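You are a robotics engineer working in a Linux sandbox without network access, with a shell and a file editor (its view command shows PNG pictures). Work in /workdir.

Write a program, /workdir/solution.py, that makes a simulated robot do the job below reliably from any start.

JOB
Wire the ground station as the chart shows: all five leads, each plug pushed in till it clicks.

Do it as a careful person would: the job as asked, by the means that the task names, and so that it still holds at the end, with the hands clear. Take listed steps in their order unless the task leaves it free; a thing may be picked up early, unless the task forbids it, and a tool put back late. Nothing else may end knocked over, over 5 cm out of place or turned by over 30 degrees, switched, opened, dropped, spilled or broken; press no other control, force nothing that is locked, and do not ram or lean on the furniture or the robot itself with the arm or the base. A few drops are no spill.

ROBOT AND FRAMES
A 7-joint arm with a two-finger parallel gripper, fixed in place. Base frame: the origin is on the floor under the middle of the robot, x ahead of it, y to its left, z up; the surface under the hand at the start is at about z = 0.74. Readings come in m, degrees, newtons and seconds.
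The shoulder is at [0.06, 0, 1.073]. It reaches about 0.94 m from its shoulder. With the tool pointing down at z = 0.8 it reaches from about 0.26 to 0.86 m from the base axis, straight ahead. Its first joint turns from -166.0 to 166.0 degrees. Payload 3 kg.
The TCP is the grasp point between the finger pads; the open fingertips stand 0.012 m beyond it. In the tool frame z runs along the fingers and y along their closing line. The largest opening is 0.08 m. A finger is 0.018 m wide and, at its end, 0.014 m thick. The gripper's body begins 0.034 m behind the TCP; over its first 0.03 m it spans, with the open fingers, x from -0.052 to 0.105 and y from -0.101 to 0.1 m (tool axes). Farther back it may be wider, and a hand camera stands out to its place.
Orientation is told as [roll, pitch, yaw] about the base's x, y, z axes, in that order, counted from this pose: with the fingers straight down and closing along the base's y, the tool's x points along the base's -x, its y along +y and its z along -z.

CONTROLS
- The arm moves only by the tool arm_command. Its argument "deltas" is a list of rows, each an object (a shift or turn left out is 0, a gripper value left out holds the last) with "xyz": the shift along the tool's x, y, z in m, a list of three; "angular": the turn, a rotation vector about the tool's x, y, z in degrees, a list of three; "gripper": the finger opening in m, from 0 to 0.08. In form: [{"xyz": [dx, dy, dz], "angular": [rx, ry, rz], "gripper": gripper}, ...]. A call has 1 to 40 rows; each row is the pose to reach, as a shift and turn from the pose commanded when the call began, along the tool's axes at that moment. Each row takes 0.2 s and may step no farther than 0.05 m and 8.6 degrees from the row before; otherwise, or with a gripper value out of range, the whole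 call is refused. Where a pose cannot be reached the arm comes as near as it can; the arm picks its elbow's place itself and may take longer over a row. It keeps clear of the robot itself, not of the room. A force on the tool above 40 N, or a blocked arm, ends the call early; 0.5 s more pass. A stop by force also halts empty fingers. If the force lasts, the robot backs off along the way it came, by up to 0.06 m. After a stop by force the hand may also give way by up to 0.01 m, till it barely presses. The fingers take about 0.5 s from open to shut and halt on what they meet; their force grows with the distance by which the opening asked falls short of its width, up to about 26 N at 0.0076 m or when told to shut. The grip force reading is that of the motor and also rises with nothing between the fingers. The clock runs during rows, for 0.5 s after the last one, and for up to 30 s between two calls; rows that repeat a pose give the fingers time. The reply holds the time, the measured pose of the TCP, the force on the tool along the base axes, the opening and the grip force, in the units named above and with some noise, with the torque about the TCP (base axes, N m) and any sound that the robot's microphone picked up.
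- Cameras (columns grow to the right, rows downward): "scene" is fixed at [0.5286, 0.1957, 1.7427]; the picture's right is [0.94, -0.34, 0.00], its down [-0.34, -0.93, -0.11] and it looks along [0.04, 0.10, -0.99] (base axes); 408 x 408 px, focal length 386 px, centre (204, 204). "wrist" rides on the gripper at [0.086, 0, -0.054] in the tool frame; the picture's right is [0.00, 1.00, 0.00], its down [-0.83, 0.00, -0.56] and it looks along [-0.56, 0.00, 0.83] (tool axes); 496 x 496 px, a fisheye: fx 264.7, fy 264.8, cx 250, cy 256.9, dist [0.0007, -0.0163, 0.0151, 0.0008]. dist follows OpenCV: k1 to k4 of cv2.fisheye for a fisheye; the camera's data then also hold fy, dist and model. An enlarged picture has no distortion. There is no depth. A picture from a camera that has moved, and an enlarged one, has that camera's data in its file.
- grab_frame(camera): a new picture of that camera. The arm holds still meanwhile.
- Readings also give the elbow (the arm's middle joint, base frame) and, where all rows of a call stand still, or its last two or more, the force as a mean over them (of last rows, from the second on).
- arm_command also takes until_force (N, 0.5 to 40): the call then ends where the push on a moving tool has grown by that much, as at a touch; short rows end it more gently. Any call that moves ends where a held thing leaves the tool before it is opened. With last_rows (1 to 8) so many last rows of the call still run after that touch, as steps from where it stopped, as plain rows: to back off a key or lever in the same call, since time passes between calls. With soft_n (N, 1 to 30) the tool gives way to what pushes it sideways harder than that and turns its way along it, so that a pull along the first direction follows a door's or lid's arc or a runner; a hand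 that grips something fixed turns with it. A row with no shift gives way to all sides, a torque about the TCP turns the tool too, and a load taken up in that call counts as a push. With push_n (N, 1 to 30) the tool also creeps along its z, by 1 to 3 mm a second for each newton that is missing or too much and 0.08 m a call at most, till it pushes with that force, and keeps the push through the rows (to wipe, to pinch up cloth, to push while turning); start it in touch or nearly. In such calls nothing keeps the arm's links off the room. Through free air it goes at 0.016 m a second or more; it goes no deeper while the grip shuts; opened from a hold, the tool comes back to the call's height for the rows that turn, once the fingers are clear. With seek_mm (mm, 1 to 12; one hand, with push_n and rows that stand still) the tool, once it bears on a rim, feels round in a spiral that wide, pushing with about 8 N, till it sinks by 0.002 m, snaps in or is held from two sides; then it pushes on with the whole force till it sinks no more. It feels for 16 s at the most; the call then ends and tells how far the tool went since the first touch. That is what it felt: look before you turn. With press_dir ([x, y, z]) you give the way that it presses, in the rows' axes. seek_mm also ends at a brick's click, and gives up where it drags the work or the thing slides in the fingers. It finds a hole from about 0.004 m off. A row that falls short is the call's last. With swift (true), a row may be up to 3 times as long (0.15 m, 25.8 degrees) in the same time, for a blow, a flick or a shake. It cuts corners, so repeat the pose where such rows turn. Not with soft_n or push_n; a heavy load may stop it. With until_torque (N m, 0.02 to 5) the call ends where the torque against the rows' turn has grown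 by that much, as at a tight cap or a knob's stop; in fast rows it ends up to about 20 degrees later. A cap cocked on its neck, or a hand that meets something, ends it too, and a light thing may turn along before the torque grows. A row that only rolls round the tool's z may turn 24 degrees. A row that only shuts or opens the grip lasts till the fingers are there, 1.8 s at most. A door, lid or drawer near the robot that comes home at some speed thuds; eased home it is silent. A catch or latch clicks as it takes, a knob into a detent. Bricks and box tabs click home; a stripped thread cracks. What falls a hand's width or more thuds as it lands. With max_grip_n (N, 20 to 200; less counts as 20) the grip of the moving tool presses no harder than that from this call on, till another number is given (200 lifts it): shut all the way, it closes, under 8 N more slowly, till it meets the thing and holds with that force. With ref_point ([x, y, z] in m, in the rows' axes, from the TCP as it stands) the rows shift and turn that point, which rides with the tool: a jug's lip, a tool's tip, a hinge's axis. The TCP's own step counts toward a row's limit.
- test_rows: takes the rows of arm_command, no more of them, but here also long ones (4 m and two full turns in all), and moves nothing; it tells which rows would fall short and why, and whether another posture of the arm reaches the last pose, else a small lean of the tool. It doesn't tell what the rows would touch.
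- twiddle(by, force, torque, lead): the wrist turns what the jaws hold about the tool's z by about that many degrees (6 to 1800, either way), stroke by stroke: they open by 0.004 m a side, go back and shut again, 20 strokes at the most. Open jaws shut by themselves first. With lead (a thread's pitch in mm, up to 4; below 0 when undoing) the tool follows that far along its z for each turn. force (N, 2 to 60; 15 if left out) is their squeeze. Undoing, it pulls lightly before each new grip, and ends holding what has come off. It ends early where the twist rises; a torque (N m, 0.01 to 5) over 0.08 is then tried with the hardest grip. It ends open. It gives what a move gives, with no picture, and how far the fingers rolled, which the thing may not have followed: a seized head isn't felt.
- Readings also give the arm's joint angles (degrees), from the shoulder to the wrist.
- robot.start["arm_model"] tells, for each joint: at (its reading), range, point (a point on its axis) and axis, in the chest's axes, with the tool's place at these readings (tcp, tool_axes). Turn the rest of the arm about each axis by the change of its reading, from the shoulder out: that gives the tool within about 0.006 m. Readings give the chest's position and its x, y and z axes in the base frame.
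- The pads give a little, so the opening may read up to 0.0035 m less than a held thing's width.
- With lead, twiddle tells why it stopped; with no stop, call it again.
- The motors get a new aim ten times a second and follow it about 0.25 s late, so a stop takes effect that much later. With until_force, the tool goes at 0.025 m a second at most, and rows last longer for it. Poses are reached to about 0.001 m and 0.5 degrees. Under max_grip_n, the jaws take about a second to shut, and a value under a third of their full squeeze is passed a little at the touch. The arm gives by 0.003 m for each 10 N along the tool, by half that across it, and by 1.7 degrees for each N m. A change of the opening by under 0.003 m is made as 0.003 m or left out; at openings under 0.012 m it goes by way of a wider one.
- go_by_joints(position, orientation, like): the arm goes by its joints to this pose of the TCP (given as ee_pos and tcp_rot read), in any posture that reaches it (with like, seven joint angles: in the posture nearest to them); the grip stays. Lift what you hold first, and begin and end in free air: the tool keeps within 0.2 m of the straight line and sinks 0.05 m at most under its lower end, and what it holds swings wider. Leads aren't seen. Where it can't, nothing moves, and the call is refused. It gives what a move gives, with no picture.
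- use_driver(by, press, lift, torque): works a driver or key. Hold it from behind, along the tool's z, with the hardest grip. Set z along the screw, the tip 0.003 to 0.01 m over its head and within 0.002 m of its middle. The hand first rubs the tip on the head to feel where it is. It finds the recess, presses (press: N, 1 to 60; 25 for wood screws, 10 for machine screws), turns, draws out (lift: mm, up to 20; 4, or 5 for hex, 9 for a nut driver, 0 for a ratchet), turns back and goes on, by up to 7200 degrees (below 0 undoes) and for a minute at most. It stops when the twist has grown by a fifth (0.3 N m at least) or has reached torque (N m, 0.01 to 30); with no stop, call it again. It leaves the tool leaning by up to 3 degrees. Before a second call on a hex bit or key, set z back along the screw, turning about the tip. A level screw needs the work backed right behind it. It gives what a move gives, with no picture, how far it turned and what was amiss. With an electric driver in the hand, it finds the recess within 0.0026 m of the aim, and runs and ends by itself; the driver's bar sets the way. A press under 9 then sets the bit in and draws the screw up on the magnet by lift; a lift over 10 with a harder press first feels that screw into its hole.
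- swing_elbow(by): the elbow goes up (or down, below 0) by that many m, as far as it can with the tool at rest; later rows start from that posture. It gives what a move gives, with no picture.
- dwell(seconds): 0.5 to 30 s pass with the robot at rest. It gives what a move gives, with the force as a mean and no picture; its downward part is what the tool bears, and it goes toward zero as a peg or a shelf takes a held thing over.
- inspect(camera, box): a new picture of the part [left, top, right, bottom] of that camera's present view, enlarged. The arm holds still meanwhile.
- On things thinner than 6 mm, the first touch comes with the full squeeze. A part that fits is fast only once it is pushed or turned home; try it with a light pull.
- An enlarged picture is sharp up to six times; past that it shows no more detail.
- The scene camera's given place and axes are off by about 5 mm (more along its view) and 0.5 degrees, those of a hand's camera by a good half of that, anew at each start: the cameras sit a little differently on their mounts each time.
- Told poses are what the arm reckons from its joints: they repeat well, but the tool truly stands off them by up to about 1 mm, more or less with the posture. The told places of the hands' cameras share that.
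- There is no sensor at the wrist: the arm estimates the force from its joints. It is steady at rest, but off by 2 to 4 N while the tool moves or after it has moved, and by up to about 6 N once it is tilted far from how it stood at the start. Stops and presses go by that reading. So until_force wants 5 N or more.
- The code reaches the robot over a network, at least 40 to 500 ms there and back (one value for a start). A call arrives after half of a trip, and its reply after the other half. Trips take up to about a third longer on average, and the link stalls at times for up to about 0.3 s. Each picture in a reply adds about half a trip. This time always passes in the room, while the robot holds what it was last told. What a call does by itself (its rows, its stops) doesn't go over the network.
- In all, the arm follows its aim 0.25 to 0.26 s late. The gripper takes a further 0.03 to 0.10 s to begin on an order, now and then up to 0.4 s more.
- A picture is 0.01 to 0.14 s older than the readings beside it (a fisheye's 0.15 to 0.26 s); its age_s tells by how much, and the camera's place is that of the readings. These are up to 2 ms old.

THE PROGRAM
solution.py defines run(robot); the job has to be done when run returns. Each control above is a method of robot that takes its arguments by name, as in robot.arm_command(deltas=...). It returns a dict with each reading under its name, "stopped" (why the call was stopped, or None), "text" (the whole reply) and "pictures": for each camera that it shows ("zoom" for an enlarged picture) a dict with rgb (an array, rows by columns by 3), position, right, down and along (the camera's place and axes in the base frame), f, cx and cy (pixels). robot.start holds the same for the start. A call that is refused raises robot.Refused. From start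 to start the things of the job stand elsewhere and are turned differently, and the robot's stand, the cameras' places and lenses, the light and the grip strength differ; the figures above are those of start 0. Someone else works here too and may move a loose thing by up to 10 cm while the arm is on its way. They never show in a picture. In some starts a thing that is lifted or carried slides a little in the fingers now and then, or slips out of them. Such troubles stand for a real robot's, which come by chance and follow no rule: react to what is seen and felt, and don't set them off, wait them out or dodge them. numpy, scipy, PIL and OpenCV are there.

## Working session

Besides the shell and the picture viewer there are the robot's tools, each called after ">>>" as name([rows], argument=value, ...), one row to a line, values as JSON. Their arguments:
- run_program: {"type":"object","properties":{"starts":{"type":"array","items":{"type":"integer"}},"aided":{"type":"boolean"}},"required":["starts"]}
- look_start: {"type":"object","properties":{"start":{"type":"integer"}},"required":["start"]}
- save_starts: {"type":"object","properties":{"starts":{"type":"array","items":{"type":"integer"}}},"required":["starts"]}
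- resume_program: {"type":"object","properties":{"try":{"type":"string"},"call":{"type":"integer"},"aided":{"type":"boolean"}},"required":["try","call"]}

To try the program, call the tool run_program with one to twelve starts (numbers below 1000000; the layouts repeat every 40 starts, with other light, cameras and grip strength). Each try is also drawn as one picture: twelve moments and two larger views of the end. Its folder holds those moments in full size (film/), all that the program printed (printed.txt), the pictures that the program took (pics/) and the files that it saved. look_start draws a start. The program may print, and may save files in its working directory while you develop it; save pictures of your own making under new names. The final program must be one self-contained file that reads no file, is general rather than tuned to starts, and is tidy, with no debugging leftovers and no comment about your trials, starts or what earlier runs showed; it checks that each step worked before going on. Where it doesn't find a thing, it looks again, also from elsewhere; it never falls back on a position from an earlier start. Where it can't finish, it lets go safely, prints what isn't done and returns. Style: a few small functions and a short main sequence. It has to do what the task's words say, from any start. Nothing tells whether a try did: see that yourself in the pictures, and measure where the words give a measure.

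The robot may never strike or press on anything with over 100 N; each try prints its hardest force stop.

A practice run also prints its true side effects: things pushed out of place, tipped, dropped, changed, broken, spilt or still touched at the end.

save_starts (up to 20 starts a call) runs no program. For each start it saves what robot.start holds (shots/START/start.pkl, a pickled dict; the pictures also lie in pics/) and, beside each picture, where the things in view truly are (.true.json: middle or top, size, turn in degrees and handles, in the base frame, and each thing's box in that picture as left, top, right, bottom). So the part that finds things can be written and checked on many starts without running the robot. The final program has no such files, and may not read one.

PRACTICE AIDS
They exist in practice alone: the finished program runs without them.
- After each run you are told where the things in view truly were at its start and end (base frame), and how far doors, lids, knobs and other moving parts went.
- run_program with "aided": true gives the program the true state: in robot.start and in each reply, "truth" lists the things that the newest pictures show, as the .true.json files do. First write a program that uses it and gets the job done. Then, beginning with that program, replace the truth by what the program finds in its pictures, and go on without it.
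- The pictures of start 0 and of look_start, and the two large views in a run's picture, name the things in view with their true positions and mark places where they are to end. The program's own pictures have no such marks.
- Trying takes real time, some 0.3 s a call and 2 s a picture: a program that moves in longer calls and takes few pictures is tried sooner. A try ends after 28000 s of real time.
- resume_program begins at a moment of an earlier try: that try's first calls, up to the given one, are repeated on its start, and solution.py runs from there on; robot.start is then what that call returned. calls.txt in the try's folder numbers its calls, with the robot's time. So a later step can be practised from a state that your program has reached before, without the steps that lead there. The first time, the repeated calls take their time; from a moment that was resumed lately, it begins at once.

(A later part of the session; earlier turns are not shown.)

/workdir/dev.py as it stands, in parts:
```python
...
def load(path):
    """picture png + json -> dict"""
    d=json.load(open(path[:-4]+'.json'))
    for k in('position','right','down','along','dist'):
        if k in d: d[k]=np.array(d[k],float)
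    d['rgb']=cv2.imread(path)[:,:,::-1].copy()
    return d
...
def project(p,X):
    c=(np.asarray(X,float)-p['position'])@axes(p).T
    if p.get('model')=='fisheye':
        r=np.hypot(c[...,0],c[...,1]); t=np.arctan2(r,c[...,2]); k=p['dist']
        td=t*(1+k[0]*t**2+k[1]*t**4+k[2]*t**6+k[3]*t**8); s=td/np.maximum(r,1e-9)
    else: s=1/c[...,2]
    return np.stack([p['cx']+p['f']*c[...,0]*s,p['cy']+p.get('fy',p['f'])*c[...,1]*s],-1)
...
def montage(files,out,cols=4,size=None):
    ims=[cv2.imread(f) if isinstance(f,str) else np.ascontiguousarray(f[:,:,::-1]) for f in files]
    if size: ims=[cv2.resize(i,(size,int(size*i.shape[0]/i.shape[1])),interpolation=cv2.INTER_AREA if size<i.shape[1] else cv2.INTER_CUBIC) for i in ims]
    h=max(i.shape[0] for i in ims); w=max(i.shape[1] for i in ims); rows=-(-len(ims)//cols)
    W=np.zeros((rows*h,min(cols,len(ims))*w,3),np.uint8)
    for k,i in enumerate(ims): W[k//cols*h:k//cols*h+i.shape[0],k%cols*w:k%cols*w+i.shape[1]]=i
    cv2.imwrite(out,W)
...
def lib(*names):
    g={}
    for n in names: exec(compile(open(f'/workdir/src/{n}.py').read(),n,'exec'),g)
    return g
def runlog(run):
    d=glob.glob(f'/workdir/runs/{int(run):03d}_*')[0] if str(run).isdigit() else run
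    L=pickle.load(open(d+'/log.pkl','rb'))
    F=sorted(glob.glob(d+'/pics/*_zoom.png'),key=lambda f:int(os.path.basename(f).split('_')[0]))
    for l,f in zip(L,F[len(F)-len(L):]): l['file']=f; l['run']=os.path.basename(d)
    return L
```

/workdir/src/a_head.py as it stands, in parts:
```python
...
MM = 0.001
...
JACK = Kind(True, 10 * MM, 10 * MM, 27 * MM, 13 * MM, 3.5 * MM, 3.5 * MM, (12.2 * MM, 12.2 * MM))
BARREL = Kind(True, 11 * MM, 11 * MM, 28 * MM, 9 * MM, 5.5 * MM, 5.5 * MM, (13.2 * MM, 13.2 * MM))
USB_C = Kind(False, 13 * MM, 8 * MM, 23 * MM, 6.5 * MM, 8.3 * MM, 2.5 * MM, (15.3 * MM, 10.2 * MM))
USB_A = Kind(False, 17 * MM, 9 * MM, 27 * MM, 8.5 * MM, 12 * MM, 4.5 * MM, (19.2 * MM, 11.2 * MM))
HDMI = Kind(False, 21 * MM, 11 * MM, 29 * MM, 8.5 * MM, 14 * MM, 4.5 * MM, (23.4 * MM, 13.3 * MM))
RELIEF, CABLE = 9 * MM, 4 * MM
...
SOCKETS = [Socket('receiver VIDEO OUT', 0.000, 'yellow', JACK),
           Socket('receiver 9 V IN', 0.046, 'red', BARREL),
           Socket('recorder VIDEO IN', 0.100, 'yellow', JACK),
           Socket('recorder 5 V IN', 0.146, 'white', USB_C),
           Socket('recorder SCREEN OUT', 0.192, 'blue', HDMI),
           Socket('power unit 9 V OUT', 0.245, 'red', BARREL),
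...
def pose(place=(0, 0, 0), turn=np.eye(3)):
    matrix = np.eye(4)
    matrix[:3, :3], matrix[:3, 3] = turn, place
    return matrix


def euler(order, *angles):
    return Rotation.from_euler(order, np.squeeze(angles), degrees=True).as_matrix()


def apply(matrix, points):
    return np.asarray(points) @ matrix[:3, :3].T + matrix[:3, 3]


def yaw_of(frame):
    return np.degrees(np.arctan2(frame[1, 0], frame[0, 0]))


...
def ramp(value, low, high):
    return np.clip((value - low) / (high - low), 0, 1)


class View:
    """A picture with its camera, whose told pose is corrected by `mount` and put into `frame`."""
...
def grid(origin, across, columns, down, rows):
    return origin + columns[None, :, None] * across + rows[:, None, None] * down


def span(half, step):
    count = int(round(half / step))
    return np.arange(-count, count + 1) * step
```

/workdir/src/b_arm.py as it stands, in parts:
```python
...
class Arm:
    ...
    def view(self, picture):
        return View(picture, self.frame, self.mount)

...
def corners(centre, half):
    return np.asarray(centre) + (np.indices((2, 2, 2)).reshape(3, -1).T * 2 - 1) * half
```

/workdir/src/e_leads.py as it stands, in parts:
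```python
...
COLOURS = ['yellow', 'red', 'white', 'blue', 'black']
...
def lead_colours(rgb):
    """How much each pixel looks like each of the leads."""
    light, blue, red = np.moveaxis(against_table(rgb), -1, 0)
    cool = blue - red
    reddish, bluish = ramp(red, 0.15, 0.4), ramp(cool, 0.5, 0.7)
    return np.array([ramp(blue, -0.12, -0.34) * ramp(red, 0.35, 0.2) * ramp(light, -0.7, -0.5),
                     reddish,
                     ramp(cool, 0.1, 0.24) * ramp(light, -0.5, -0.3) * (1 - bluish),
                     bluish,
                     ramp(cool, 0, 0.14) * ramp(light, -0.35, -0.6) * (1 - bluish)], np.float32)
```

View /workdir/tmp/m.png

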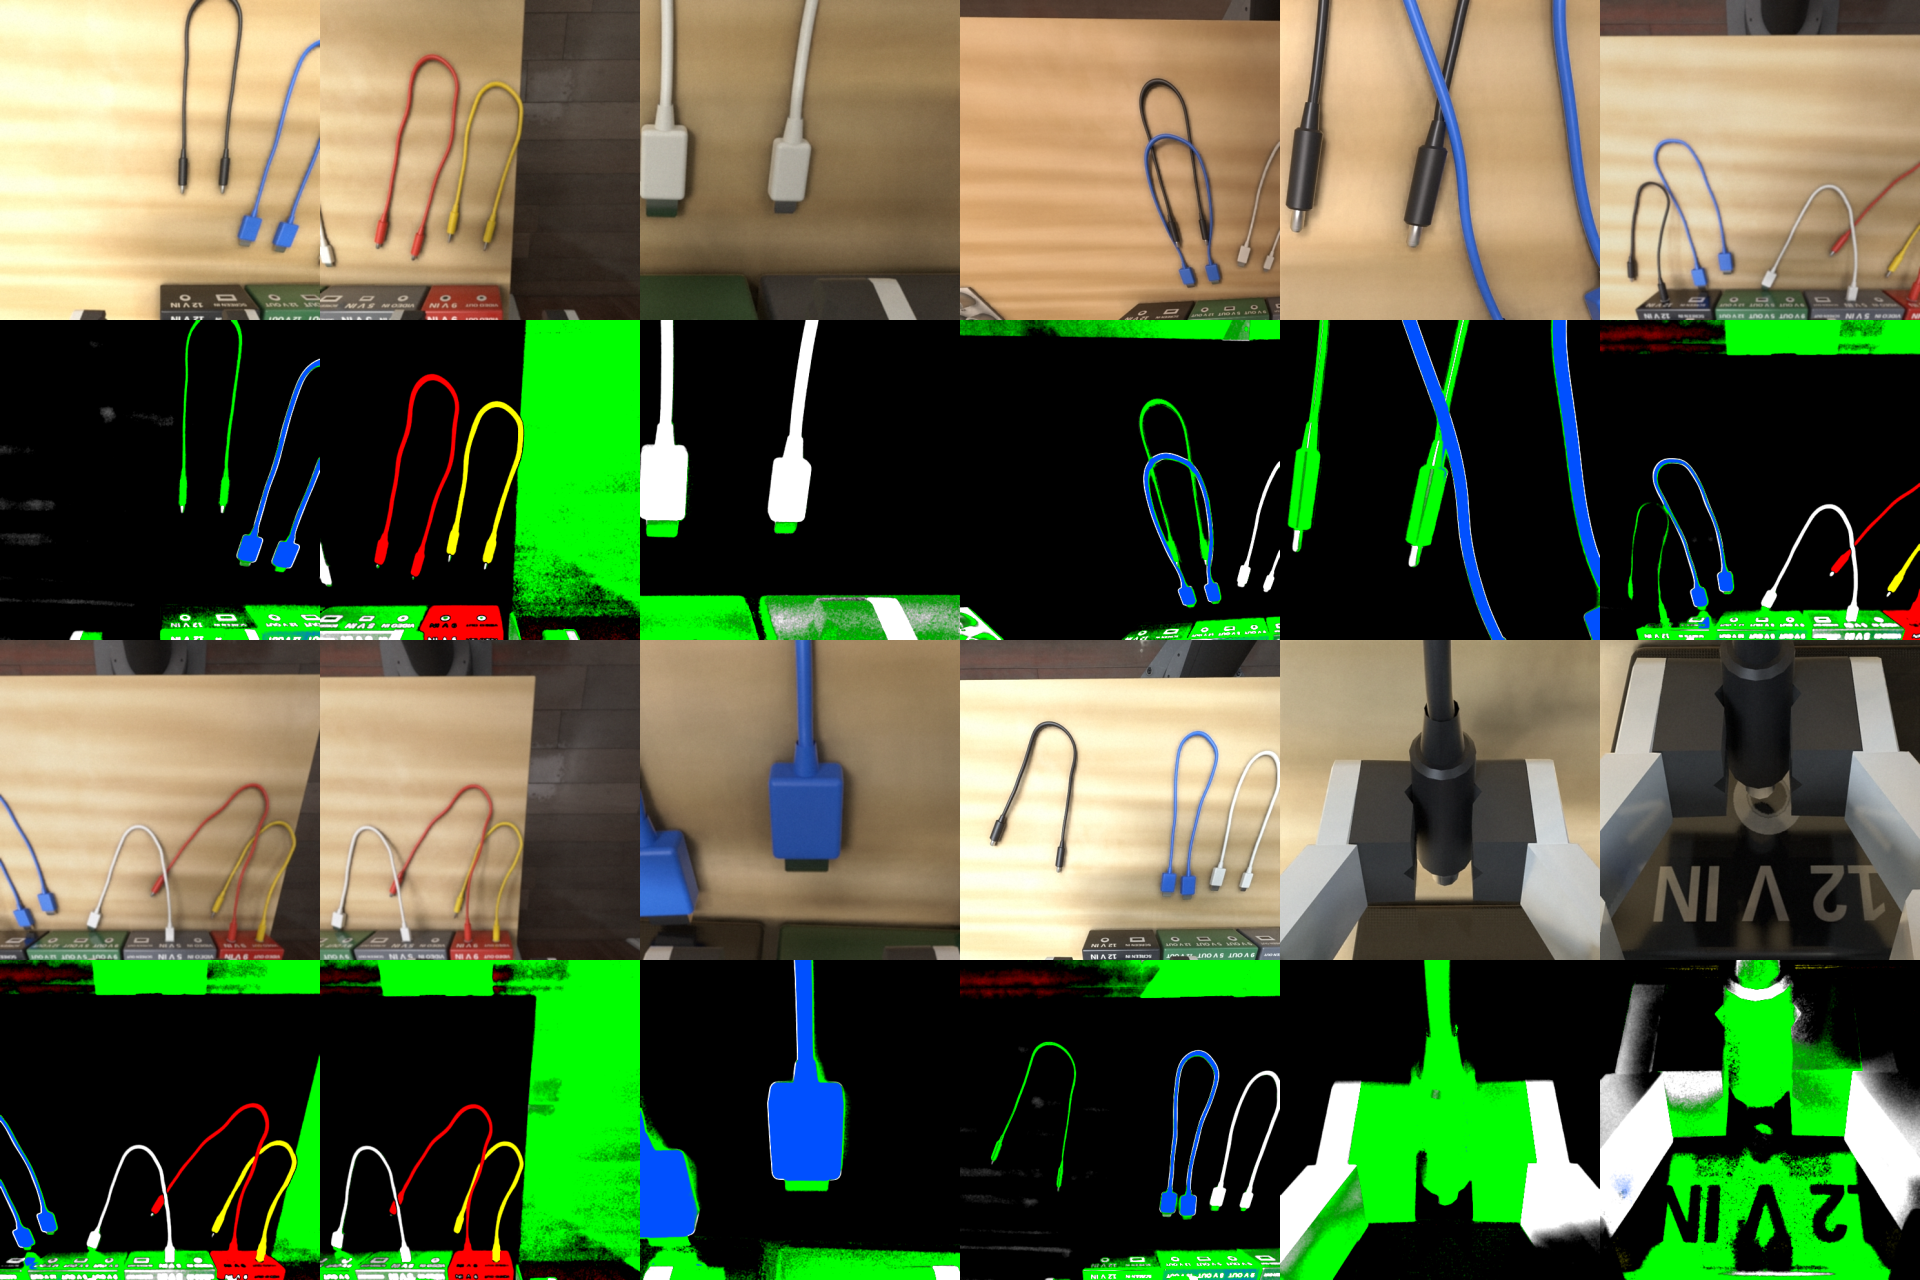

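```bash
cd /workdir; python3 - <<'E'
s=open('src/e_leads.py').read()
s=s.replace("ramp(cool, 0, 0.14) * ramp(light, -0.35, -0.6) * (1 - bluish)], np.float32)","ramp(2.5 * cool - light, 0.5, 0.85) * ramp(light, -0.3, -0.5) * (1 - bluish) * ramp(cool, -0.2, -0.05)],\n                    np.float32)")
s+='''

class LeadView(View):
    """A view that is sorted into the colours of the leads."""

    def __init__(self, view):
        self.__dict__.update(view.__dict__)
        self.colours = lead_colours(self.picture['rgb'])

    def likeness(self, points):
        """For each colour, how much of it is seen at a grid of points; NaN outside the picture."""
        pixels = np.clip(self.project(points), -1e4, 1e4).astype(np.float32)
        return np.array([cv2.remap(layer, pixels, None, cv2.INTER_LINEAR, borderValue=np.nan)
                         for layer in self.colours])


def agreed(views, points):
    """The mean likeness over the views that show each point, and the least sign of any lead."""
    seen = np.array([view.likeness(points) for view in views])
    count = np.isfinite(seen[:, 0]).sum(0)
    least = np.nan_to_num(seen.sum(1), nan=9).min(0)
    return np.nansum(seen, 0) / np.maximum(count, 1), np.where(count > 1, least, 0)


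def carve(views, centre, half, step):
    """Points in space that every view shows as part of a lead, and the colour of each."""
    flat = grid(np.array([*centre[:2], 0]), X, span(half[0], step), Y, span(half[1], step))
    points, colours = [], []
    for height in np.arange(2, 48, 3) * MM:
        layer = flat + height * Z
        mean, least = agreed(views, layer)
        solid = (least > 0.45) & (mean.max(0) > 0.55) & (layer[..., 1] < -0.004 - 0.55 * height)
        points.append(layer[solid])
        colours.append(mean.argmax(0)[solid])
    return np.vstack(points), np.concatenate(colours)


# A plug's pose has its origin in the middle of its body, and its y axis out through its nose.
Plug = namedtuple('Plug', 'colour kind pose score')


def plug_parts(kind):
    """Points whose hulls make up a plug's body and its strain relief."""
    turn = np.linspace(0, 2 * np.pi, 16, endpoint=False)
    circle = np.outer(np.cos(turn), X) + np.outer(np.sin(turn), Z)
    half, edge = np.array([kind.width, kind.body, kind.height]) / 2, 1 * MM
    if kind.round:
        body = [circle * (half[0] - less) + side * (half[1] - edge + less) * Y
                for side in (-1, 1) for less in (0, edge)]
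    else:
        body = [corners((0, 0, 0), half - 0.8 * edge * (1 - axis)) for axis in (X, Y, Z)]
    relief = [circle * 3.5 * MM - half[1] * Y, circle * 2.7 * MM - (half[1] + RELIEF) * Y]
    return np.vstack(body), np.vstack(relief)


def silhouette(view, parts, place):
    mask = np.zeros(view.colours.shape[1:], np.uint8)
    for part in parts:
        pixels = np.clip(view.project(apply(place, part)), -1e3, 2e3)
        cv2.fillConvexPoly(mask, cv2.convexHull(np.int32(pixels * 16)), 255, cv2.LINE_8, 4)
    return mask


def fit_plug(views, evidence, plug, place, steps):
    """Climbs to the plug's pose `place(x)` whose outline takes in the most evidence for it."""
    parts = plug_parts(plug.kind)
    areas = [max(cv2.countNonZero(silhouette(view, parts, plug.pose)), 1) for view in views]

    def score(x):
        masks = [silhouette(view, parts, place(x)) for view in views]
        return np.mean([cv2.mean(signs, mask)[0] * cv2.countNonZero(mask) / area
                        for signs, mask, area in zip(evidence, masks, areas)])

    x, steps = np.zeros(len(steps[0])), np.array(steps, float)
    best = score(x)
    for size in (2, 1, 0.5, 0.25):
        for _ in range(8):
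            trials = x + size * np.vstack([steps, -steps])
            scores = [score(trial) for trial in trials]
            if max(scores) <= best:
                break
            x, best = trials[np.argmax(scores)], max(scores)
    return plug._replace(pose=place(x), score=best)


def refine_plug(views, plug):
    """Fits a loose plug's place, height and heading to the views that show it."""
    views = [view for view in views if np.isfinite(view.likeness(plug.pose[None, None, :3, 3])).all()]
    own = [view.colours[COLOURS.index(plug.colour)] for view in views]
    evidence = [mine - np.clip(1 - 0.7 * view.colours.sum(0) - 0.3 * mine, 0, 1) for view, mine in zip(views, own)]
    sight = np.mean([view.eye for view in views], 0) - plug.pose[:3, 3]
    sight = sight @ plug.pose[:3, :3] / sight[2]
    return fit_plug(views, evidence, plug, lambda x: plug.pose @ pose(x[:3] * MM, euler('z', x[3])),
                    [(1, 0, 0, 0), (0, 1, 0, 0), (*sight, 0), (0, 0, 0, 3)])


def plug_stencil(kind):
    """Points on and about a lying plug, with weights for showing its colour there."""
    wide, long = kind.width / 2, kind.body / 2
    along = np.linspace(-0.85, 0.85, 7) * long
    groups = [(1.0, [(x * (wide - 1.5 * MM), y) for x in (-1, 0, 1) for y in along]),
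              (0.3, [(0, -long - y * MM) for y in (2, 5, 8, 11, 14)]),
              (-0.5, [(x * (wide + 2.5 * MM), y) for x in (-1, 1) for y in along]),
              (-0.4, [(x * wide, long + y * MM) for x in (-0.8, 0.8) for y in (3, 6)]
               + [(0, long + kind.nose + y * MM) for y in (3, 6, 9)]),
              (-0.2, [(x * max(wide - MM, 5.5 * MM), -long - y * MM) for x in (-1, 1) for y in (4, 8)])]
    return (np.array([point for _, points in groups for point in points]),
            np.array([weight / len(points) for weight, points in groups for _ in points]))


def find_plugs(views, centre, half):
    """Plugs lying in the area, the likeliest first."""
    flat = grid(np.array([*centre[:2], 5 * MM]), X, span(half[0], MM), Y, span(half[1], MM))
    mean, _ = agreed(views, flat)
    mean *= flat[..., 1] < -0.008
    headings, found = np.arange(-180, 180, 5), []
    for colour, kind in dict.fromkeys((socket.colour, socket.kind) for socket in SOCKETS):
        own = mean[COLOURS.index(colour)]
        likeness = np.pad(own + 0.4 * np.clip(mean.sum(0) - own, 0, 1), 40)
        cells = np.argwhere((cv2.blur(own, (7, 7)) > 0.55) & (cv2.blur(own, (41, 41)) < 0.6))
        points, weights = plug_stencil(kind)
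        offsets = np.rint([points @ euler('z', heading)[:2, :2].T / MM for heading in headings]).astype(int) + 40
        scores = np.array([likeness[cells[:, :1] + offset[:, 1], cells[:, 1:] + offset[:, 0]] @ weights
                           for offset in offsets])
        while scores.size and scores.max() > 0.55:
            turn, cell = np.unravel_index(scores.argmax(), scores.shape)
            place = flat[tuple(cells[cell])] * (1, 1, 0) + kind.height / 2 * Z
            found.append(Plug(colour, kind, pose(place, euler('z', headings[turn])), scores.max()))
            scores[:, np.linalg.norm(cells - cells[cell], axis=1) < 4] = 0
    plugs = []
    for plug in sorted(found, key=lambda plug: -plug.score):
        if not any(other.colour == plug.colour and overlap(other, plug) for other in plugs):
            plugs.append(plug)
    return plugs


def overlap(plug, other):
    across, along, _ = apply(np.linalg.inv(plug.pose), other.pose[:3, 3])
    return abs(across) < plug.kind.width / 2 + 3 * MM and abs(along) < plug.kind.body / 2 + 8 * MM
'''
open('src/e_leads.py','w').write(s)
E
cat > tmp/det.py <<'E'
from dev import *
import sys,time
g=lib('a_head','b_arm','e_leads'); globals().update({k:v for k,v in g.items() if k not in('project',)})
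KW={10:JACK,11:BARREL,13:USB_C,17:USB_A,21:HDMI}
def true_plugs(ls):
    T={}
    for l in ls:
        for t in l['truth']:
            k=KW[round(t['size'][0]*1e3)]; h=t['heading']
            if abs(h)>100: h=(h+360)%360-180
            body=t['c']+euler('z',h)@Y*((k.body+k.nose+RELIEF)/2-k.nose-k.body/2)
            if not any(np.linalg.norm(body-q.pose[:3,3])<0.004 for q in T.values()): T[len(T)]=Plug(t['colour'],k,pose(body,euler('z',h)),t['tilt'])
    return list(T.values())
def scans(d):
    L=runlog(d); out=[]; cur=[]
    n=5 if '016' in d else 4
    sc=[l for l in L if l['tag']=='scan']
    return [sc[i:i+n] for i in range(0,len(sc),n)]
def views_of(ls): return [LeadView(View(load(l['file']),l['frame'],l['mount'])) for l in ls]
if __name__=='__main__':
  good=[];bad=[]
  for d in sorted(glob.glob('runs/015_*')+glob.glob('runs/016_*')):
    if d[-2:] in('36','14','10') and '016' in d: continue
    for k,ls in list(enumerate(scans(d)))[::2]:
        V=views_of(ls); T=[t for t in true_plugs(ls) if t.pose[2,3]<0.025]
        t0=time.time(); P=find_plugs(V,(0.29,-0.14),(0.35,0.14)); dt=time.time()-t0
        used=set(); msg=''
        for t in T:
            m=[i for i,p in enumerate(P) if p.colour==t.colour and np.linalg.norm((p.pose-t.pose)[:2,3])<0.007]
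            if not m: msg+=' MISS %s %s'%(t.colour,(t.pose[:3,3]*1e3).round()); continue
            p=P[m[0]]; used.add(m[0]); e=np.linalg.inv(t.pose)@p.pose
            good.append((p.score,e[0,3]*1e3,e[1,3]*1e3,yaw_of(e)))
            if p.kind!=t.kind or abs(yaw_of(e))>15 or p.score<0.8: msg+=' ODD %s %.2f kind %s yaw %d'%(t.colour,p.score,p.kind==t.kind,yaw_of(e))
        for i,p in enumerate(P):
            if i not in used:
                bad.append(p.score)
                if p.score>0.75: msg+=' FALSE %s %.2f %s'%(p.colour,p.score,(p.pose[:2,3]*1e3).round())
        if msg: print(d[5:],k,'%.1fs'%dt,msg)
  print(np.percentile(good,(1,5,50,95,99),axis=0).round(2)); print(len(good),len(bad),np.percentile(bad,(50,90,99,100)))
E
./py tmp/det.py
```

```text
015_start1 0 0.5s  FALSE yellow 0.90 [  77. -213.] FALSE yellow 0.87 [  52. -130.] FALSE yellow 0.85 [   6. -140.] FALSE yellow 0.85 [  22. -219.] FALSE black 0.84 [-54. -17.] FALSE yellow 0.83 [  64. -173.] FALSE yellow 0.83 [  36. -252.] FALSE yellow 0.83 [  16. -180.] FALSE yellow 0.83 [  79. -235.] FALSE red 0.82 [  99. -148.] FALSE yellow 0.79 [  58. -261.] FALSE black 0.77 [ -43. -266.] FALSE black 0.75 [-44. -23.]
015_start1 2 0.4s  FALSE yellow 0.88 [   6. -160.] FALSE yellow 0.86 [ -17. -172.] FALSE yellow 0.85 [  32. -130.] FALSE yellow 0.85 [  46. -109.] FALSE black 0.84 [-54. -16.] FALSE yellow 0.84 [ -42. -175.] FALSE red 0.83 [ 100. -147.] FALSE red 0.80 [  81. -111.] FALSE black 0.80 [498. -62.] FALSE black 0.77 [ -44. -267.] FALSE black 0.76 [ -51. -156.]
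015_start1 4 0.4s  FALSE yellow 0.91 [  -4. -159.] FALSE yellow 0.88 [ 52. -84.] FALSE yellow 0.86 [  22. -132.] FALSE black 0.84 [-54. -16.] FALSE red 0.84 [  98. -137.] FALSE black 0.78 [ 429. -158.] FALSE yellow 0.78 [  35. -113.] FALSE black 0.77 [ -43. -267.] FALSE black 0.75 [498. -62.] FALSE black 0.75 [ -52. -114.]
015_start1 6 0.3s  FALSE yellow 0.90 [  -4. -159.] FALSE yellow 0.87 [  12. -142.] FALSE yellow 0.86 [ 51. -85.] FALSE black 0.84 [-54. -16.] FALSE red 0.84 [  97. -135.] FALSE yellow 0.79 [  33. -116.] FALSE red 0.78 [ 102. -158.] FALSE black 0.77 [ -43. -267.] FALSE black 0.76 [ 427. -155.] FALSE black 0.75 [ -52. -115.] FALSE red 0.75 [  82. -115.]
015_start1 8 0.2s  FALSE yellow 0.93 [   7. -148.] FALSE black 0.86 [-47. -20.] FALSE yellow 0.86 [  22. -131.] FALSE yellow 0.86 [ 50. -85.] FALSE yellow 0.83 [ -12. -164.] FALSE red 0.82 [  97. -136.] FALSE yellow 0.79 [  36. -111.] FALSE black 0.79 [ -44. -264.]
015_start1 10 0.2s  FALSE yellow 0.87 [  14. -131.] FALSE yellow 0.85 [  31. -151.] FALSE black 0.84 [-55. -16.] FALSE black 0.82 [-47. -24.] FALSE yellow 0.81 [  54. -156.] FALSE yellow 0.80 [  69. -147.] FALSE black 0.77 [ -43. -264.]
015_start15 0 0.4s  FALSE yellow 0.88 [  12. -222.] FALSE yellow 0.86 [   7. -187.] FALSE yellow 0.84 [  55. -225.] FALSE yellow 0.83 [   9. -110.] FALSE yellow 0.82 [  61. -181.] FALSE yellow 0.82 [  10. -135.] FALSE black 0.81 [ 535. -268.] FALSE black 0.81 [-48. -20.] FALSE yellow 0.81 [  56. -108.] FALSE yellow 0.79 [  59. -130.] FALSE black 0.78 [ -43. -264.] FALSE red 0.77 [ 86. -86.]
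015_start15 2 0.3s  FALSE yellow 0.87 [ 62. -87.] FALSE yellow 0.85 [  -8. -174.] FALSE yellow 0.83 [  21. -152.] FALSE yellow 0.83 [  45. -121.] FALSE black 0.82 [-46. -20.] FALSE black 0.77 [ -42. -268.] FALSE yellow 0.76 [ -24. -174.]
015_start15 4 0.3s  FALSE yellow 0.87 [   7. -164.] FALSE yellow 0.85 [ 61. -86.] FALSE yellow 0.83 [  32. -138.] FALSE black 0.82 [-46. -20.] FALSE yellow 0.79 [  45. -118.] FALSE black 0.76 [ -42. -268.] FALSE yellow 0.76 [ -32. -168.] FALSE yellow 0.76 [ -12. -175.]
015_start15 6 0.3s  FALSE yellow 0.91 [   8. -163.] FALSE yellow 0.86 [ 61. -85.] FALSE yellow 0.86 [  27. -142.] FALSE yellow 0.82 [  43. -121.] FALSE black 0.82 [-46. -23.] FALSE yellow 0.78 [ -11. -174.] FALSE red 0.78 [ 87. -83.] FALSE black 0.76 [ -42. -266.] FALSE red 0.76 [135. -87.]
015_start15 8 0.3s  FALSE yellow 0.89 [   7. -163.] FALSE yellow 0.87 [  23. -147.] FALSE yellow 0.86 [ 61. -85.] FALSE black 0.84 [-46. -20.] FALSE yellow 0.81 [  43. -120.] FALSE red 0.80 [131. -85.] FALSE black 0.79 [ -43. -267.] FALSE yellow 0.77 [ -12. -174.] FALSE yellow 0.75 [ -31. -168.] FALSE red 0.75 [ 87. -86.]
015_start15 10 0.2s  FALSE yellow 0.87 [   8. -163.] FALSE yellow 0.85 [ 61. -85.] FALSE yellow 0.84 [  32. -137.] FALSE black 0.83 [-46. -20.] FALSE yellow 0.81 [  45. -117.] FALSE yellow 0.79 [ -11. -174.] FALSE black 0.76 [ -42. -267.] FALSE yellow 0.75 [ -30. -169.]
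015_start33 0 0.4s  FALSE yellow 0.97 [  10. -265.] FALSE yellow 0.94 [  11. -215.] FALSE yellow 0.91 [  14. -164.] FALSE yellow 0.90 [   8. -242.] FALSE yellow 0.86 [  23. -190.] FALSE red 0.81 [152. -77.] FALSE black 0.80 [-48. -21.] FALSE red 0.80 [104. -83.] FALSE yellow 0.79 [  46. -232.] FALSE yellow 0.79 [  21. -159.] FALSE black 0.77 [ 429. -161.] FALSE black 0.77 [ -42. -268.] FALSE white 0.77 [  47. -269.] FALSE black 0.76 [ 382. -173.] FALSE yellow 0.76 [  37. -208.]
015_start33 2 0.4s  FALSE yellow 0.97 [   9. -265.] FALSE yellow 0.95 [  10. -217.] FALSE yellow 0.93 [  13. -162.] FALSE yellow 0.92 [   7. -243.] FALSE yellow 0.87 [  24. -192.] FALSE yellow 0.85 [  45. -230.] FALSE black 0.84 [-54. -16.] FALSE red 0.81 [103. -83.] FALSE black 0.78 [-45. -24.] FALSE yellow 0.77 [  21. -156.] FALSE black 0.76 [ -43. -266.] FALSE white 0.76 [  46. -269.]
015_start33 4 0.4s  FALSE yellow 0.97 [   9. -265.] FALSE yellow 0.88 [  19. -179.] FALSE yellow 0.88 [  10. -220.] FALSE black 0.84 [-54. -16.] FALSE yellow 0.82 [  21. -157.] FALSE yellow 0.81 [  45. -231.] FALSE black 0.78 [-44. -22.] FALSE yellow 0.78 [  50. -266.] FALSE yellow 0.77 [   4. -241.] FALSE black 0.76 [ -43. -265.] FALSE red 0.76 [160. -79.]
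015_start33 6 0.3s  FALSE yellow 0.97 [   8. -265.] FALSE yellow 0.92 [  13. -161.] FALSE yellow 0.92 [   9. -219.] FALSE yellow 0.87 [  23. -190.] FALSE yellow 0.86 [   7. -243.] FALSE yellow 0.86 [  50. -265.] FALSE yellow 0.86 [  45. -230.] FALSE black 0.84 [-54. -16.] FALSE yellow 0.79 [  37. -207.] FALSE black 0.78 [-45. -24.] FALSE yellow 0.78 [  21. -156.] FALSE black 0.76 [ -43. -264.]
015_start33 8 0.3s  FALSE yellow 0.97 [   9. -266.] FALSE yellow 0.93 [   9. -219.] FALSE yellow 0.92 [  13. -161.] FALSE yellow 0.88 [   7. -243.] FALSE yellow 0.87 [  23. -189.] FALSE yellow 0.86 [  45. -230.] FALSE yellow 0.85 [  50. -265.] FALSE yellow 0.81 [  21. -157.] FALSE black 0.81 [-48. -20.] FALSE yellow 0.81 [  38. -208.] FALSE black 0.78 [ -43. -264.]
015_start33 10 0.2s  FALSE yellow 0.98 [   9. -265.] FALSE yellow 0.96 [  10. -216.] FALSE yellow 0.90 [   8. -243.] FALSE yellow 0.87 [  50. -265.] FALSE yellow 0.87 [  14. -163.] FALSE yellow 0.87 [  23. -188.] FALSE black 0.84 [-54. -16.] FALSE yellow 0.84 [  45. -230.] FALSE yellow 0.79 [  21. -154.] FALSE yellow 0.78 [  37. -206.] FALSE black 0.77 [-44. -24.] FALSE black 0.76 [ -43. -265.] FALSE yellow 0.76 [  17. -194.]
015_start39 0 0.6s  FALSE yellow 0.91 [  53. -186.] FALSE yellow 0.86 [   4. -126.] FALSE black 0.86 [-48. -20.] FALSE yellow 0.82 [ 104. -206.] FALSE yellow 0.82 [ 124. -180.] FALSE yellow 0.81 [  84. -208.] FALSE red 0.78 [ -10. -202.] FALSE red 0.78 [  10. -174.] FALSE yellow 0.78 [  36. -170.] FALSE yellow 0.77 [ 123. -158.] FALSE red 0.77 [ 95. -93.] FALSE black 0.76 [ -44. -268.] FALSE black 0.75 [ 329. -181.]
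015_start39 2 0.4s  FALSE yellow 0.87 [  62. -147.] FALSE black 0.84 [-54. -17.] FALSE yellow 0.83 [  -4. -128.] FALSE yellow 0.79 [  78. -128.] FALSE yellow 0.78 [  42. -163.] FALSE yellow 0.78 [  10. -154.] FALSE black 0.77 [ -44. -268.] FALSE red 0.76 [ -12. -209.]
015_start39 4 0.3s  MISS yellow [16. -9. 18.] FALSE black 0.85 [-48. -20.] FALSE red 0.79 [  24. -210.] FALSE black 0.77 [ -44. -266.]
015_start39 6 0.3s  MISS yellow [17. -9. 18.] FALSE black 0.85 [-50. -21.] FALSE red 0.76 [ 132. -118.] FALSE black 0.76 [ -44. -268.]
015_start39 8 0.3s  MISS yellow [17. -9. 18.] ODD black 1.21 kind True yaw -177 FALSE black 0.84 [-50. -21.] FALSE black 0.77 [358. -12.] FALSE red 0.76 [ 133. -117.] FALSE black 0.76 [ -44. -268.]
015_start39 10 0.2s  MISS yellow [ 21. -11.  18.] ODD black 1.21 kind True yaw -177 FALSE black 0.86 [-48. -20.] FALSE yellow 0.81 [  16. -126.] FALSE black 0.76 [ -44. -266.] FALSE black 0.75 [359. -11.]
015_start5 0 0.4s  FALSE yellow 0.89 [ -25. -214.] FALSE yellow 0.85 [   4. -128.] FALSE yellow 0.85 [  50. -142.] FALSE black 0.84 [-54. -16.] FALSE yellow 0.83 [  27. -227.] FALSE red 0.82 [  32. -189.] FALSE yellow 0.82 [ -11. -176.] FALSE black 0.80 [498. -73.] FALSE yellow 0.79 [ -26. -239.] FALSE yellow 0.79 [  34. -190.] FALSE yellow 0.78 [ -12. -256.] FALSE yellow 0.78 [  -3. -152.] FALSE red 0.78 [  16. -216.] FALSE red 0.78 [ 93. -85.] FALSE black 0.77 [ -42. -268.] FALSE yellow 0.77 [  11. -252.]
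015_start5 2 0.4s  FALSE yellow 0.92 [ -15. -169.] FALSE yellow 0.87 [   6. -159.] FALSE yellow 0.86 [  46. -128.] FALSE black 0.84 [-54. -16.] FALSE yellow 0.82 [ -47. -172.] FALSE yellow 0.81 [  30. -144.] FALSE black 0.78 [-44. -24.] FALSE black 0.77 [ -51. -152.] FALSE black 0.77 [ -43. -264.] FALSE black 0.76 [498. -64.]
015_start5 4 0.3s  FALSE black 0.84 [-54. -16.] FALSE yellow 0.84 [  -8. -162.] FALSE yellow 0.81 [  60. -110.] FALSE yellow 0.81 [ -34. -171.] FALSE black 0.80 [ -50. -150.] FALSE yellow 0.80 [  38. -126.] FALSE black 0.77 [ -43. -268.] FALSE black 0.76 [498. -62.] FALSE red 0.75 [  26. -217.] FALSE black 0.75 [-44. -24.]
015_start5 6 0.2s  FALSE black 0.84 [-54. -16.] FALSE yellow 0.84 [  -9. -162.] FALSE yellow 0.83 [  62. -108.] FALSE yellow 0.81 [ -33. -170.] FALSE black 0.79 [ -51. -149.] FALSE yellow 0.79 [  45. -123.] FALSE black 0.76 [ -42. -265.] FALSE black 0.76 [-44. -20.] FALSE black 0.75 [498. -62.]
015_start5 8 0.2s  FALSE yellow 0.87 [  -9. -162.] FALSE black 0.84 [-54. -16.] FALSE yellow 0.81 [  50. -120.] FALSE yellow 0.80 [ -31. -170.] FALSE black 0.80 [ -50. -150.] FALSE black 0.77 [ -42. -266.] FALSE red 0.77 [  26. -217.] FALSE black 0.76 [-43. -24.]
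015_start5 10 0.2s  ODD white 0.72 kind True yaw 12 ODD blue 0.69 kind True yaw 66 FALSE yellow 0.86 [ 83. -55.] FALSE yellow 0.85 [  52. -137.] FALSE black 0.84 [-54. -16.] FALSE yellow 0.84 [ 76. -77.] FALSE yellow 0.83 [   9. -168.] FALSE yellow 0.81 [  28. -165.] FALSE yellow 0.80 [ -10. -153.] FALSE black 0.76 [ -42. -264.]
015_start8 0 0.4s  FALSE yellow 0.90 [   8. -129.] FALSE yellow 0.86 [  20. -217.] FALSE yellow 0.84 [  65. -177.] FALSE black 0.84 [-54. -16.] FALSE yellow 0.84 [  14. -189.] FALSE yellow 0.82 [  66. -217.] FALSE black 0.79 [-46. -24.] FALSE yellow 0.79 [  50. -101.] FALSE yellow 0.78 [  56. -140.] FALSE black 0.76 [ -43. -264.] FALSE yellow 0.75 [  12. -152.]
015_start8 2 0.4s  FALSE yellow 0.88 [ 51. -91.] FALSE yellow 0.83 [ -18. -172.] FALSE yellow 0.83 [   1. -171.] FALSE yellow 0.83 [  36. -126.] FALSE black 0.80 [-48. -20.] FALSE red 0.78 [110. -94.] FALSE yellow 0.76 [  25. -149.] FALSE red 0.75 [ 155. -108.]
015_start8 4 0.3s  FALSE yellow 0.85 [ 57. -73.] FALSE black 0.84 [-54. -16.] FALSE yellow 0.83 [ 50. -94.] FALSE black 0.82 [-46. -24.] FALSE yellow 0.82 [ -22. -170.] FALSE yellow 0.79 [   7. -168.] FALSE black 0.77 [ -43. -264.] FALSE yellow 0.76 [  29. -137.]
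015_start8 6 0.3s  FALSE black 0.85 [-52. -19.] FALSE yellow 0.83 [ 51. -89.] FALSE yellow 0.81 [ -23. -170.] FALSE yellow 0.79 [   6. -168.]
015_start8 8 0.3s  FALSE yellow 0.87 [ 58. -70.] FALSE yellow 0.84 [ 52. -91.] FALSE black 0.83 [-46. -20.] FALSE yellow 0.81 [ -25. -167.] FALSE yellow 0.77 [   7. -168.] FALSE black 0.76 [ -42. -265.] FALSE red 0.76 [  12. -195.]
015_start8 10 0.3s  ODD white 1.06 kind False yaw -1 FALSE yellow 0.87 [  72. -146.] FALSE yellow 0.85 [  14. -130.] FALSE black 0.84 [-54. -16.] FALSE yellow 0.84 [  83. -124.] FALSE yellow 0.83 [  31. -151.] FALSE yellow 0.79 [  54. -156.] FALSE black 0.78 [-45. -24.] FALSE red 0.76 [ 49. -60.]
016_start12 0 0.5s  FALSE yellow 0.87 [   7. -212.] FALSE yellow 0.85 [  30. -113.] FALSE yellow 0.85 [ -15. -102.] FALSE yellow 0.85 [  23. -140.] FALSE black 0.85 [-50. -21.] FALSE yellow 0.83 [ -21. -129.] FALSE yellow 0.83 [  14. -191.] FALSE red 0.81 [120. -99.] FALSE red 0.80 [ 75. -83.] FALSE yellow 0.79 [ -28. -155.] FALSE yellow 0.78 [  17. -169.] FALSE yellow 0.77 [ -24. -232.] FALSE black 0.77 [ 404. -172.] FALSE red 0.76 [  64. -248.] FALSE black 0.76 [ -45. -267.] FALSE yellow 0.76 [ -38. -183.] FALSE yellow 0.76 [ -40. -215.]
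016_start17 0 0.5s  FALSE yellow 0.92 [-15. -73.] FALSE yellow 0.90 [  29. -176.] FALSE yellow 0.88 [ 33. -76.] FALSE yellow 0.87 [ -17. -190.] FALSE black 0.84 [-54. -16.] FALSE yellow 0.83 [ -21. -158.] FALSE yellow 0.82 [  33. -137.] FALSE yellow 0.81 [  22. -197.] FALSE yellow 0.81 [ -17. -127.] FALSE black 0.78 [-43. -24.] FALSE yellow 0.78 [ 30. -98.] FALSE red 0.76 [ 103. -267.] FALSE yellow 0.76 [-15. -96.]
016_start3 0 0.5s  FALSE yellow 0.89 [  -7. -175.] FALSE yellow 0.86 [  41. -201.] FALSE yellow 0.84 [  -9. -211.] FALSE yellow 0.82 [  52. -137.] FALSE yellow 0.81 [   6. -126.] FALSE yellow 0.80 [  30. -224.] FALSE black 0.79 [-48. -20.] FALSE yellow 0.78 [  47. -179.] FALSE yellow 0.78 [   5. -228.] FALSE yellow 0.77 [ 12. -99.] FALSE red 0.77 [ 128. -267.] FALSE red 0.75 [  99. -122.] FALSE red 0.75 [ 146. -132.] FALSE red 0.75 [  77. -264.] FALSE yellow 0.75 [   0. -150.]
016_start30 0 0.5s  FALSE yellow 0.88 [  83. -260.] FALSE black 0.86 [-50. -21.] FALSE yellow 0.82 [  81. -173.] FALSE yellow 0.82 [ 127. -171.] FALSE yellow 0.82 [ 135. -268.] FALSE red 0.81 [168. -83.] FALSE yellow 0.79 [ 135. -245.] FALSE yellow 0.77 [  83. -199.] FALSE yellow 0.76 [  81. -235.] FALSE yellow 0.76 [ 131. -222.] FALSE red 0.76 [ 163. -208.] FALSE red 0.75 [ 191. -146.]
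016_start37 0 0.5s  FALSE yellow 0.88 [   2. -236.] FALSE yellow 0.86 [ -14. -126.] FALSE black 0.84 [-48. -20.] FALSE yellow 0.83 [  19. -176.] FALSE yellow 0.83 [  12. -209.] FALSE yellow 0.81 [ -22. -156.] FALSE black 0.79 [ -56. -224.] FALSE yellow 0.79 [  31. -143.] FALSE black 0.78 [ 319. -199.] FALSE black 0.76 [ 324. -151.] FALSE yellow 0.75 [ -31. -181.] FALSE black 0.75 [ -46. -265.]
[[ 0.84 -3.2  -4.47 -5.19]
 [ 0.98 -2.6  -2.29 -2.97]
 [ 1.18 -0.46  0.19  0.01]
 [ 1.28  2.24  2.31  3.83]
 [ 1.29  3.3   3.4  10.37]]
284 1613 [0.64053873 0.82971589 0.91954853 0.97587171]
```

```bash
cd /workdir; python3 - <<'E'
s=open('src/e_leads.py').read()
s=s.replace("ramp(red, 0.15, 0.4), ramp(cool, 0.5, 0.7)","ramp(red, 0.15, 0.55), ramp(cool, 0.5, 0.7)").replace("ramp(blue, -0.12, -0.34)","ramp(blue, -0.15, -0.52)")
s=s.replace("scores.max() > 0.55:","scores.max() > 0.6:").replace("cv2.blur(own, (7, 7)) > 0.55","cv2.blur(own, (7, 7)) > 0.5")
open('src/e_leads.py','w').write(s)
s=open('tmp/det.py').read()
s=s.replace("if p.score>0.75:","if p.score>0.87:")
open('tmp/det.py','w').write(s)
E
./py tmp/det.py | cut -c1-200
```

```text
015_start1 4 0.4s  FALSE yellow 0.88 [ 52. -83.]
015_start33 0 0.4s  FALSE yellow 0.88 [  10. -266.]
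015_start33 2 0.4s  FALSE yellow 0.91 [   9. -265.]
015_start33 4 0.3s  FALSE yellow 0.88 [   9. -266.] FALSE yellow 0.88 [  14. -161.]
015_start33 6 0.3s  FALSE yellow 0.89 [   8. -265.]
015_start33 8 0.3s  FALSE yellow 0.90 [   9. -267.]
015_start33 10 0.2s  FALSE yellow 0.89 [  10. -267.]
015_start39 4 0.3s  MISS yellow [16. -9. 18.]
015_start39 6 0.3s  MISS yellow [17. -9. 18.]
015_start39 8 0.3s  MISS yellow [17. -9. 18.] ODD black 1.21 kind True yaw -177
015_start39 10 0.3s  MISS yellow [ 21. -11.  18.] ODD black 1.21 kind True yaw -177
015_start5 2 0.4s  FALSE yellow 0.89 [ -15. -169.]
015_start5 10 0.2s  ODD white 0.72 kind True yaw 12 ODD blue 0.69 kind True yaw 66
015_start8 10 0.3s  ODD white 1.06 kind False yaw 3
016_start17 0 0.5s  FALSE yellow 0.88 [-15. -75.]
[[ 0.84 -3.24 -4.47 -5.19]
 [ 0.98 -2.61 -2.4  -2.97]
 [ 1.18 -0.49  0.1  -0.03]
 [ 1.28  2.24  2.28  2.69]
 [ 1.29  3.32  3.15 10.37]]
284 961 [0.68271817 0.80377151 0.87032108 0.90854942]
```

```bash
cd /workdir; cat > tmp/vis.py <<'E'
from det import *
PAL=np.array([(255,255,0),(255,0,0),(255,255,255),(0,80,255),(0,255,0)])
def topmap(pts,col,plugs=(),x0=-0.07,x1=0.62,y0=-0.27,k=1.35,foot=()):
    W,H=int((x1-x0)*1e3*k),int((0.01-y0)*1e3*k); im=np.full((H,W,3),40,np.uint8)
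    px=lambda p:(int((x1-p[0])*1e3*k),int((p[1]-y0)*1e3*k))
    for i in np.argsort(pts[:,2]):
        cv2.circle(im,px(pts[i]),max(1,int(k*.7)),(PAL[col[i]]*(0.35+0.65*min(pts[i,2]/0.036,1))).tolist(),-1)
    for s in SOCKETS: cv2.circle(im,px((s.x,0)),4,PAL[COLOURS.index(s.colour)].tolist(),-1)
    for p in plugs:
        w,l=p.kind.width/2,p.kind.body/2
        cv2.polylines(im,[np.array([px(q) for q in apply(p.pose,[(-w,-l,0),(w,-l,0),(w,l,0),(0,l+p.kind.nose,0),(-w,l,0)])])],True,(255,0,255),1)
    for f in foot: cv2.polylines(im,[np.array([px(q) for q in f])],True,(0,255,255),1)
    return im
if __name__=='__main__':
  ims=[]
  for d,k in (('015_start5',6),('015_start5',8),('015_start8',7),('015_start39',6),('015_start1',8),('015_start15',5),('016_start37',0),('016_start30',0)):
    V=views_of(scans('runs/'+d)[k]); t0=time.time()
    pts,col=carve(V,(0.28,-0.14),(0.34,0.14),0.002); print(len(pts),time.time()-t0)
    ims.append(topmap(pts,col,[p for p in find_plugs(V,(0.29,-0.14),(0.35,0.14)) if p.score>0.87]))
  montage(ims,'tmp/m.png',2)
E
./py tmp/vis.py
```

```text
23231 0.2694520950317383
21987 0.2849247455596924
24400 0.23329854011535645
26981 0.2420816421508789
22304 0.23157215118408203
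27799 0.23818206787109375
22975 0.29175519943237305
21851 0.2868173122406006
```

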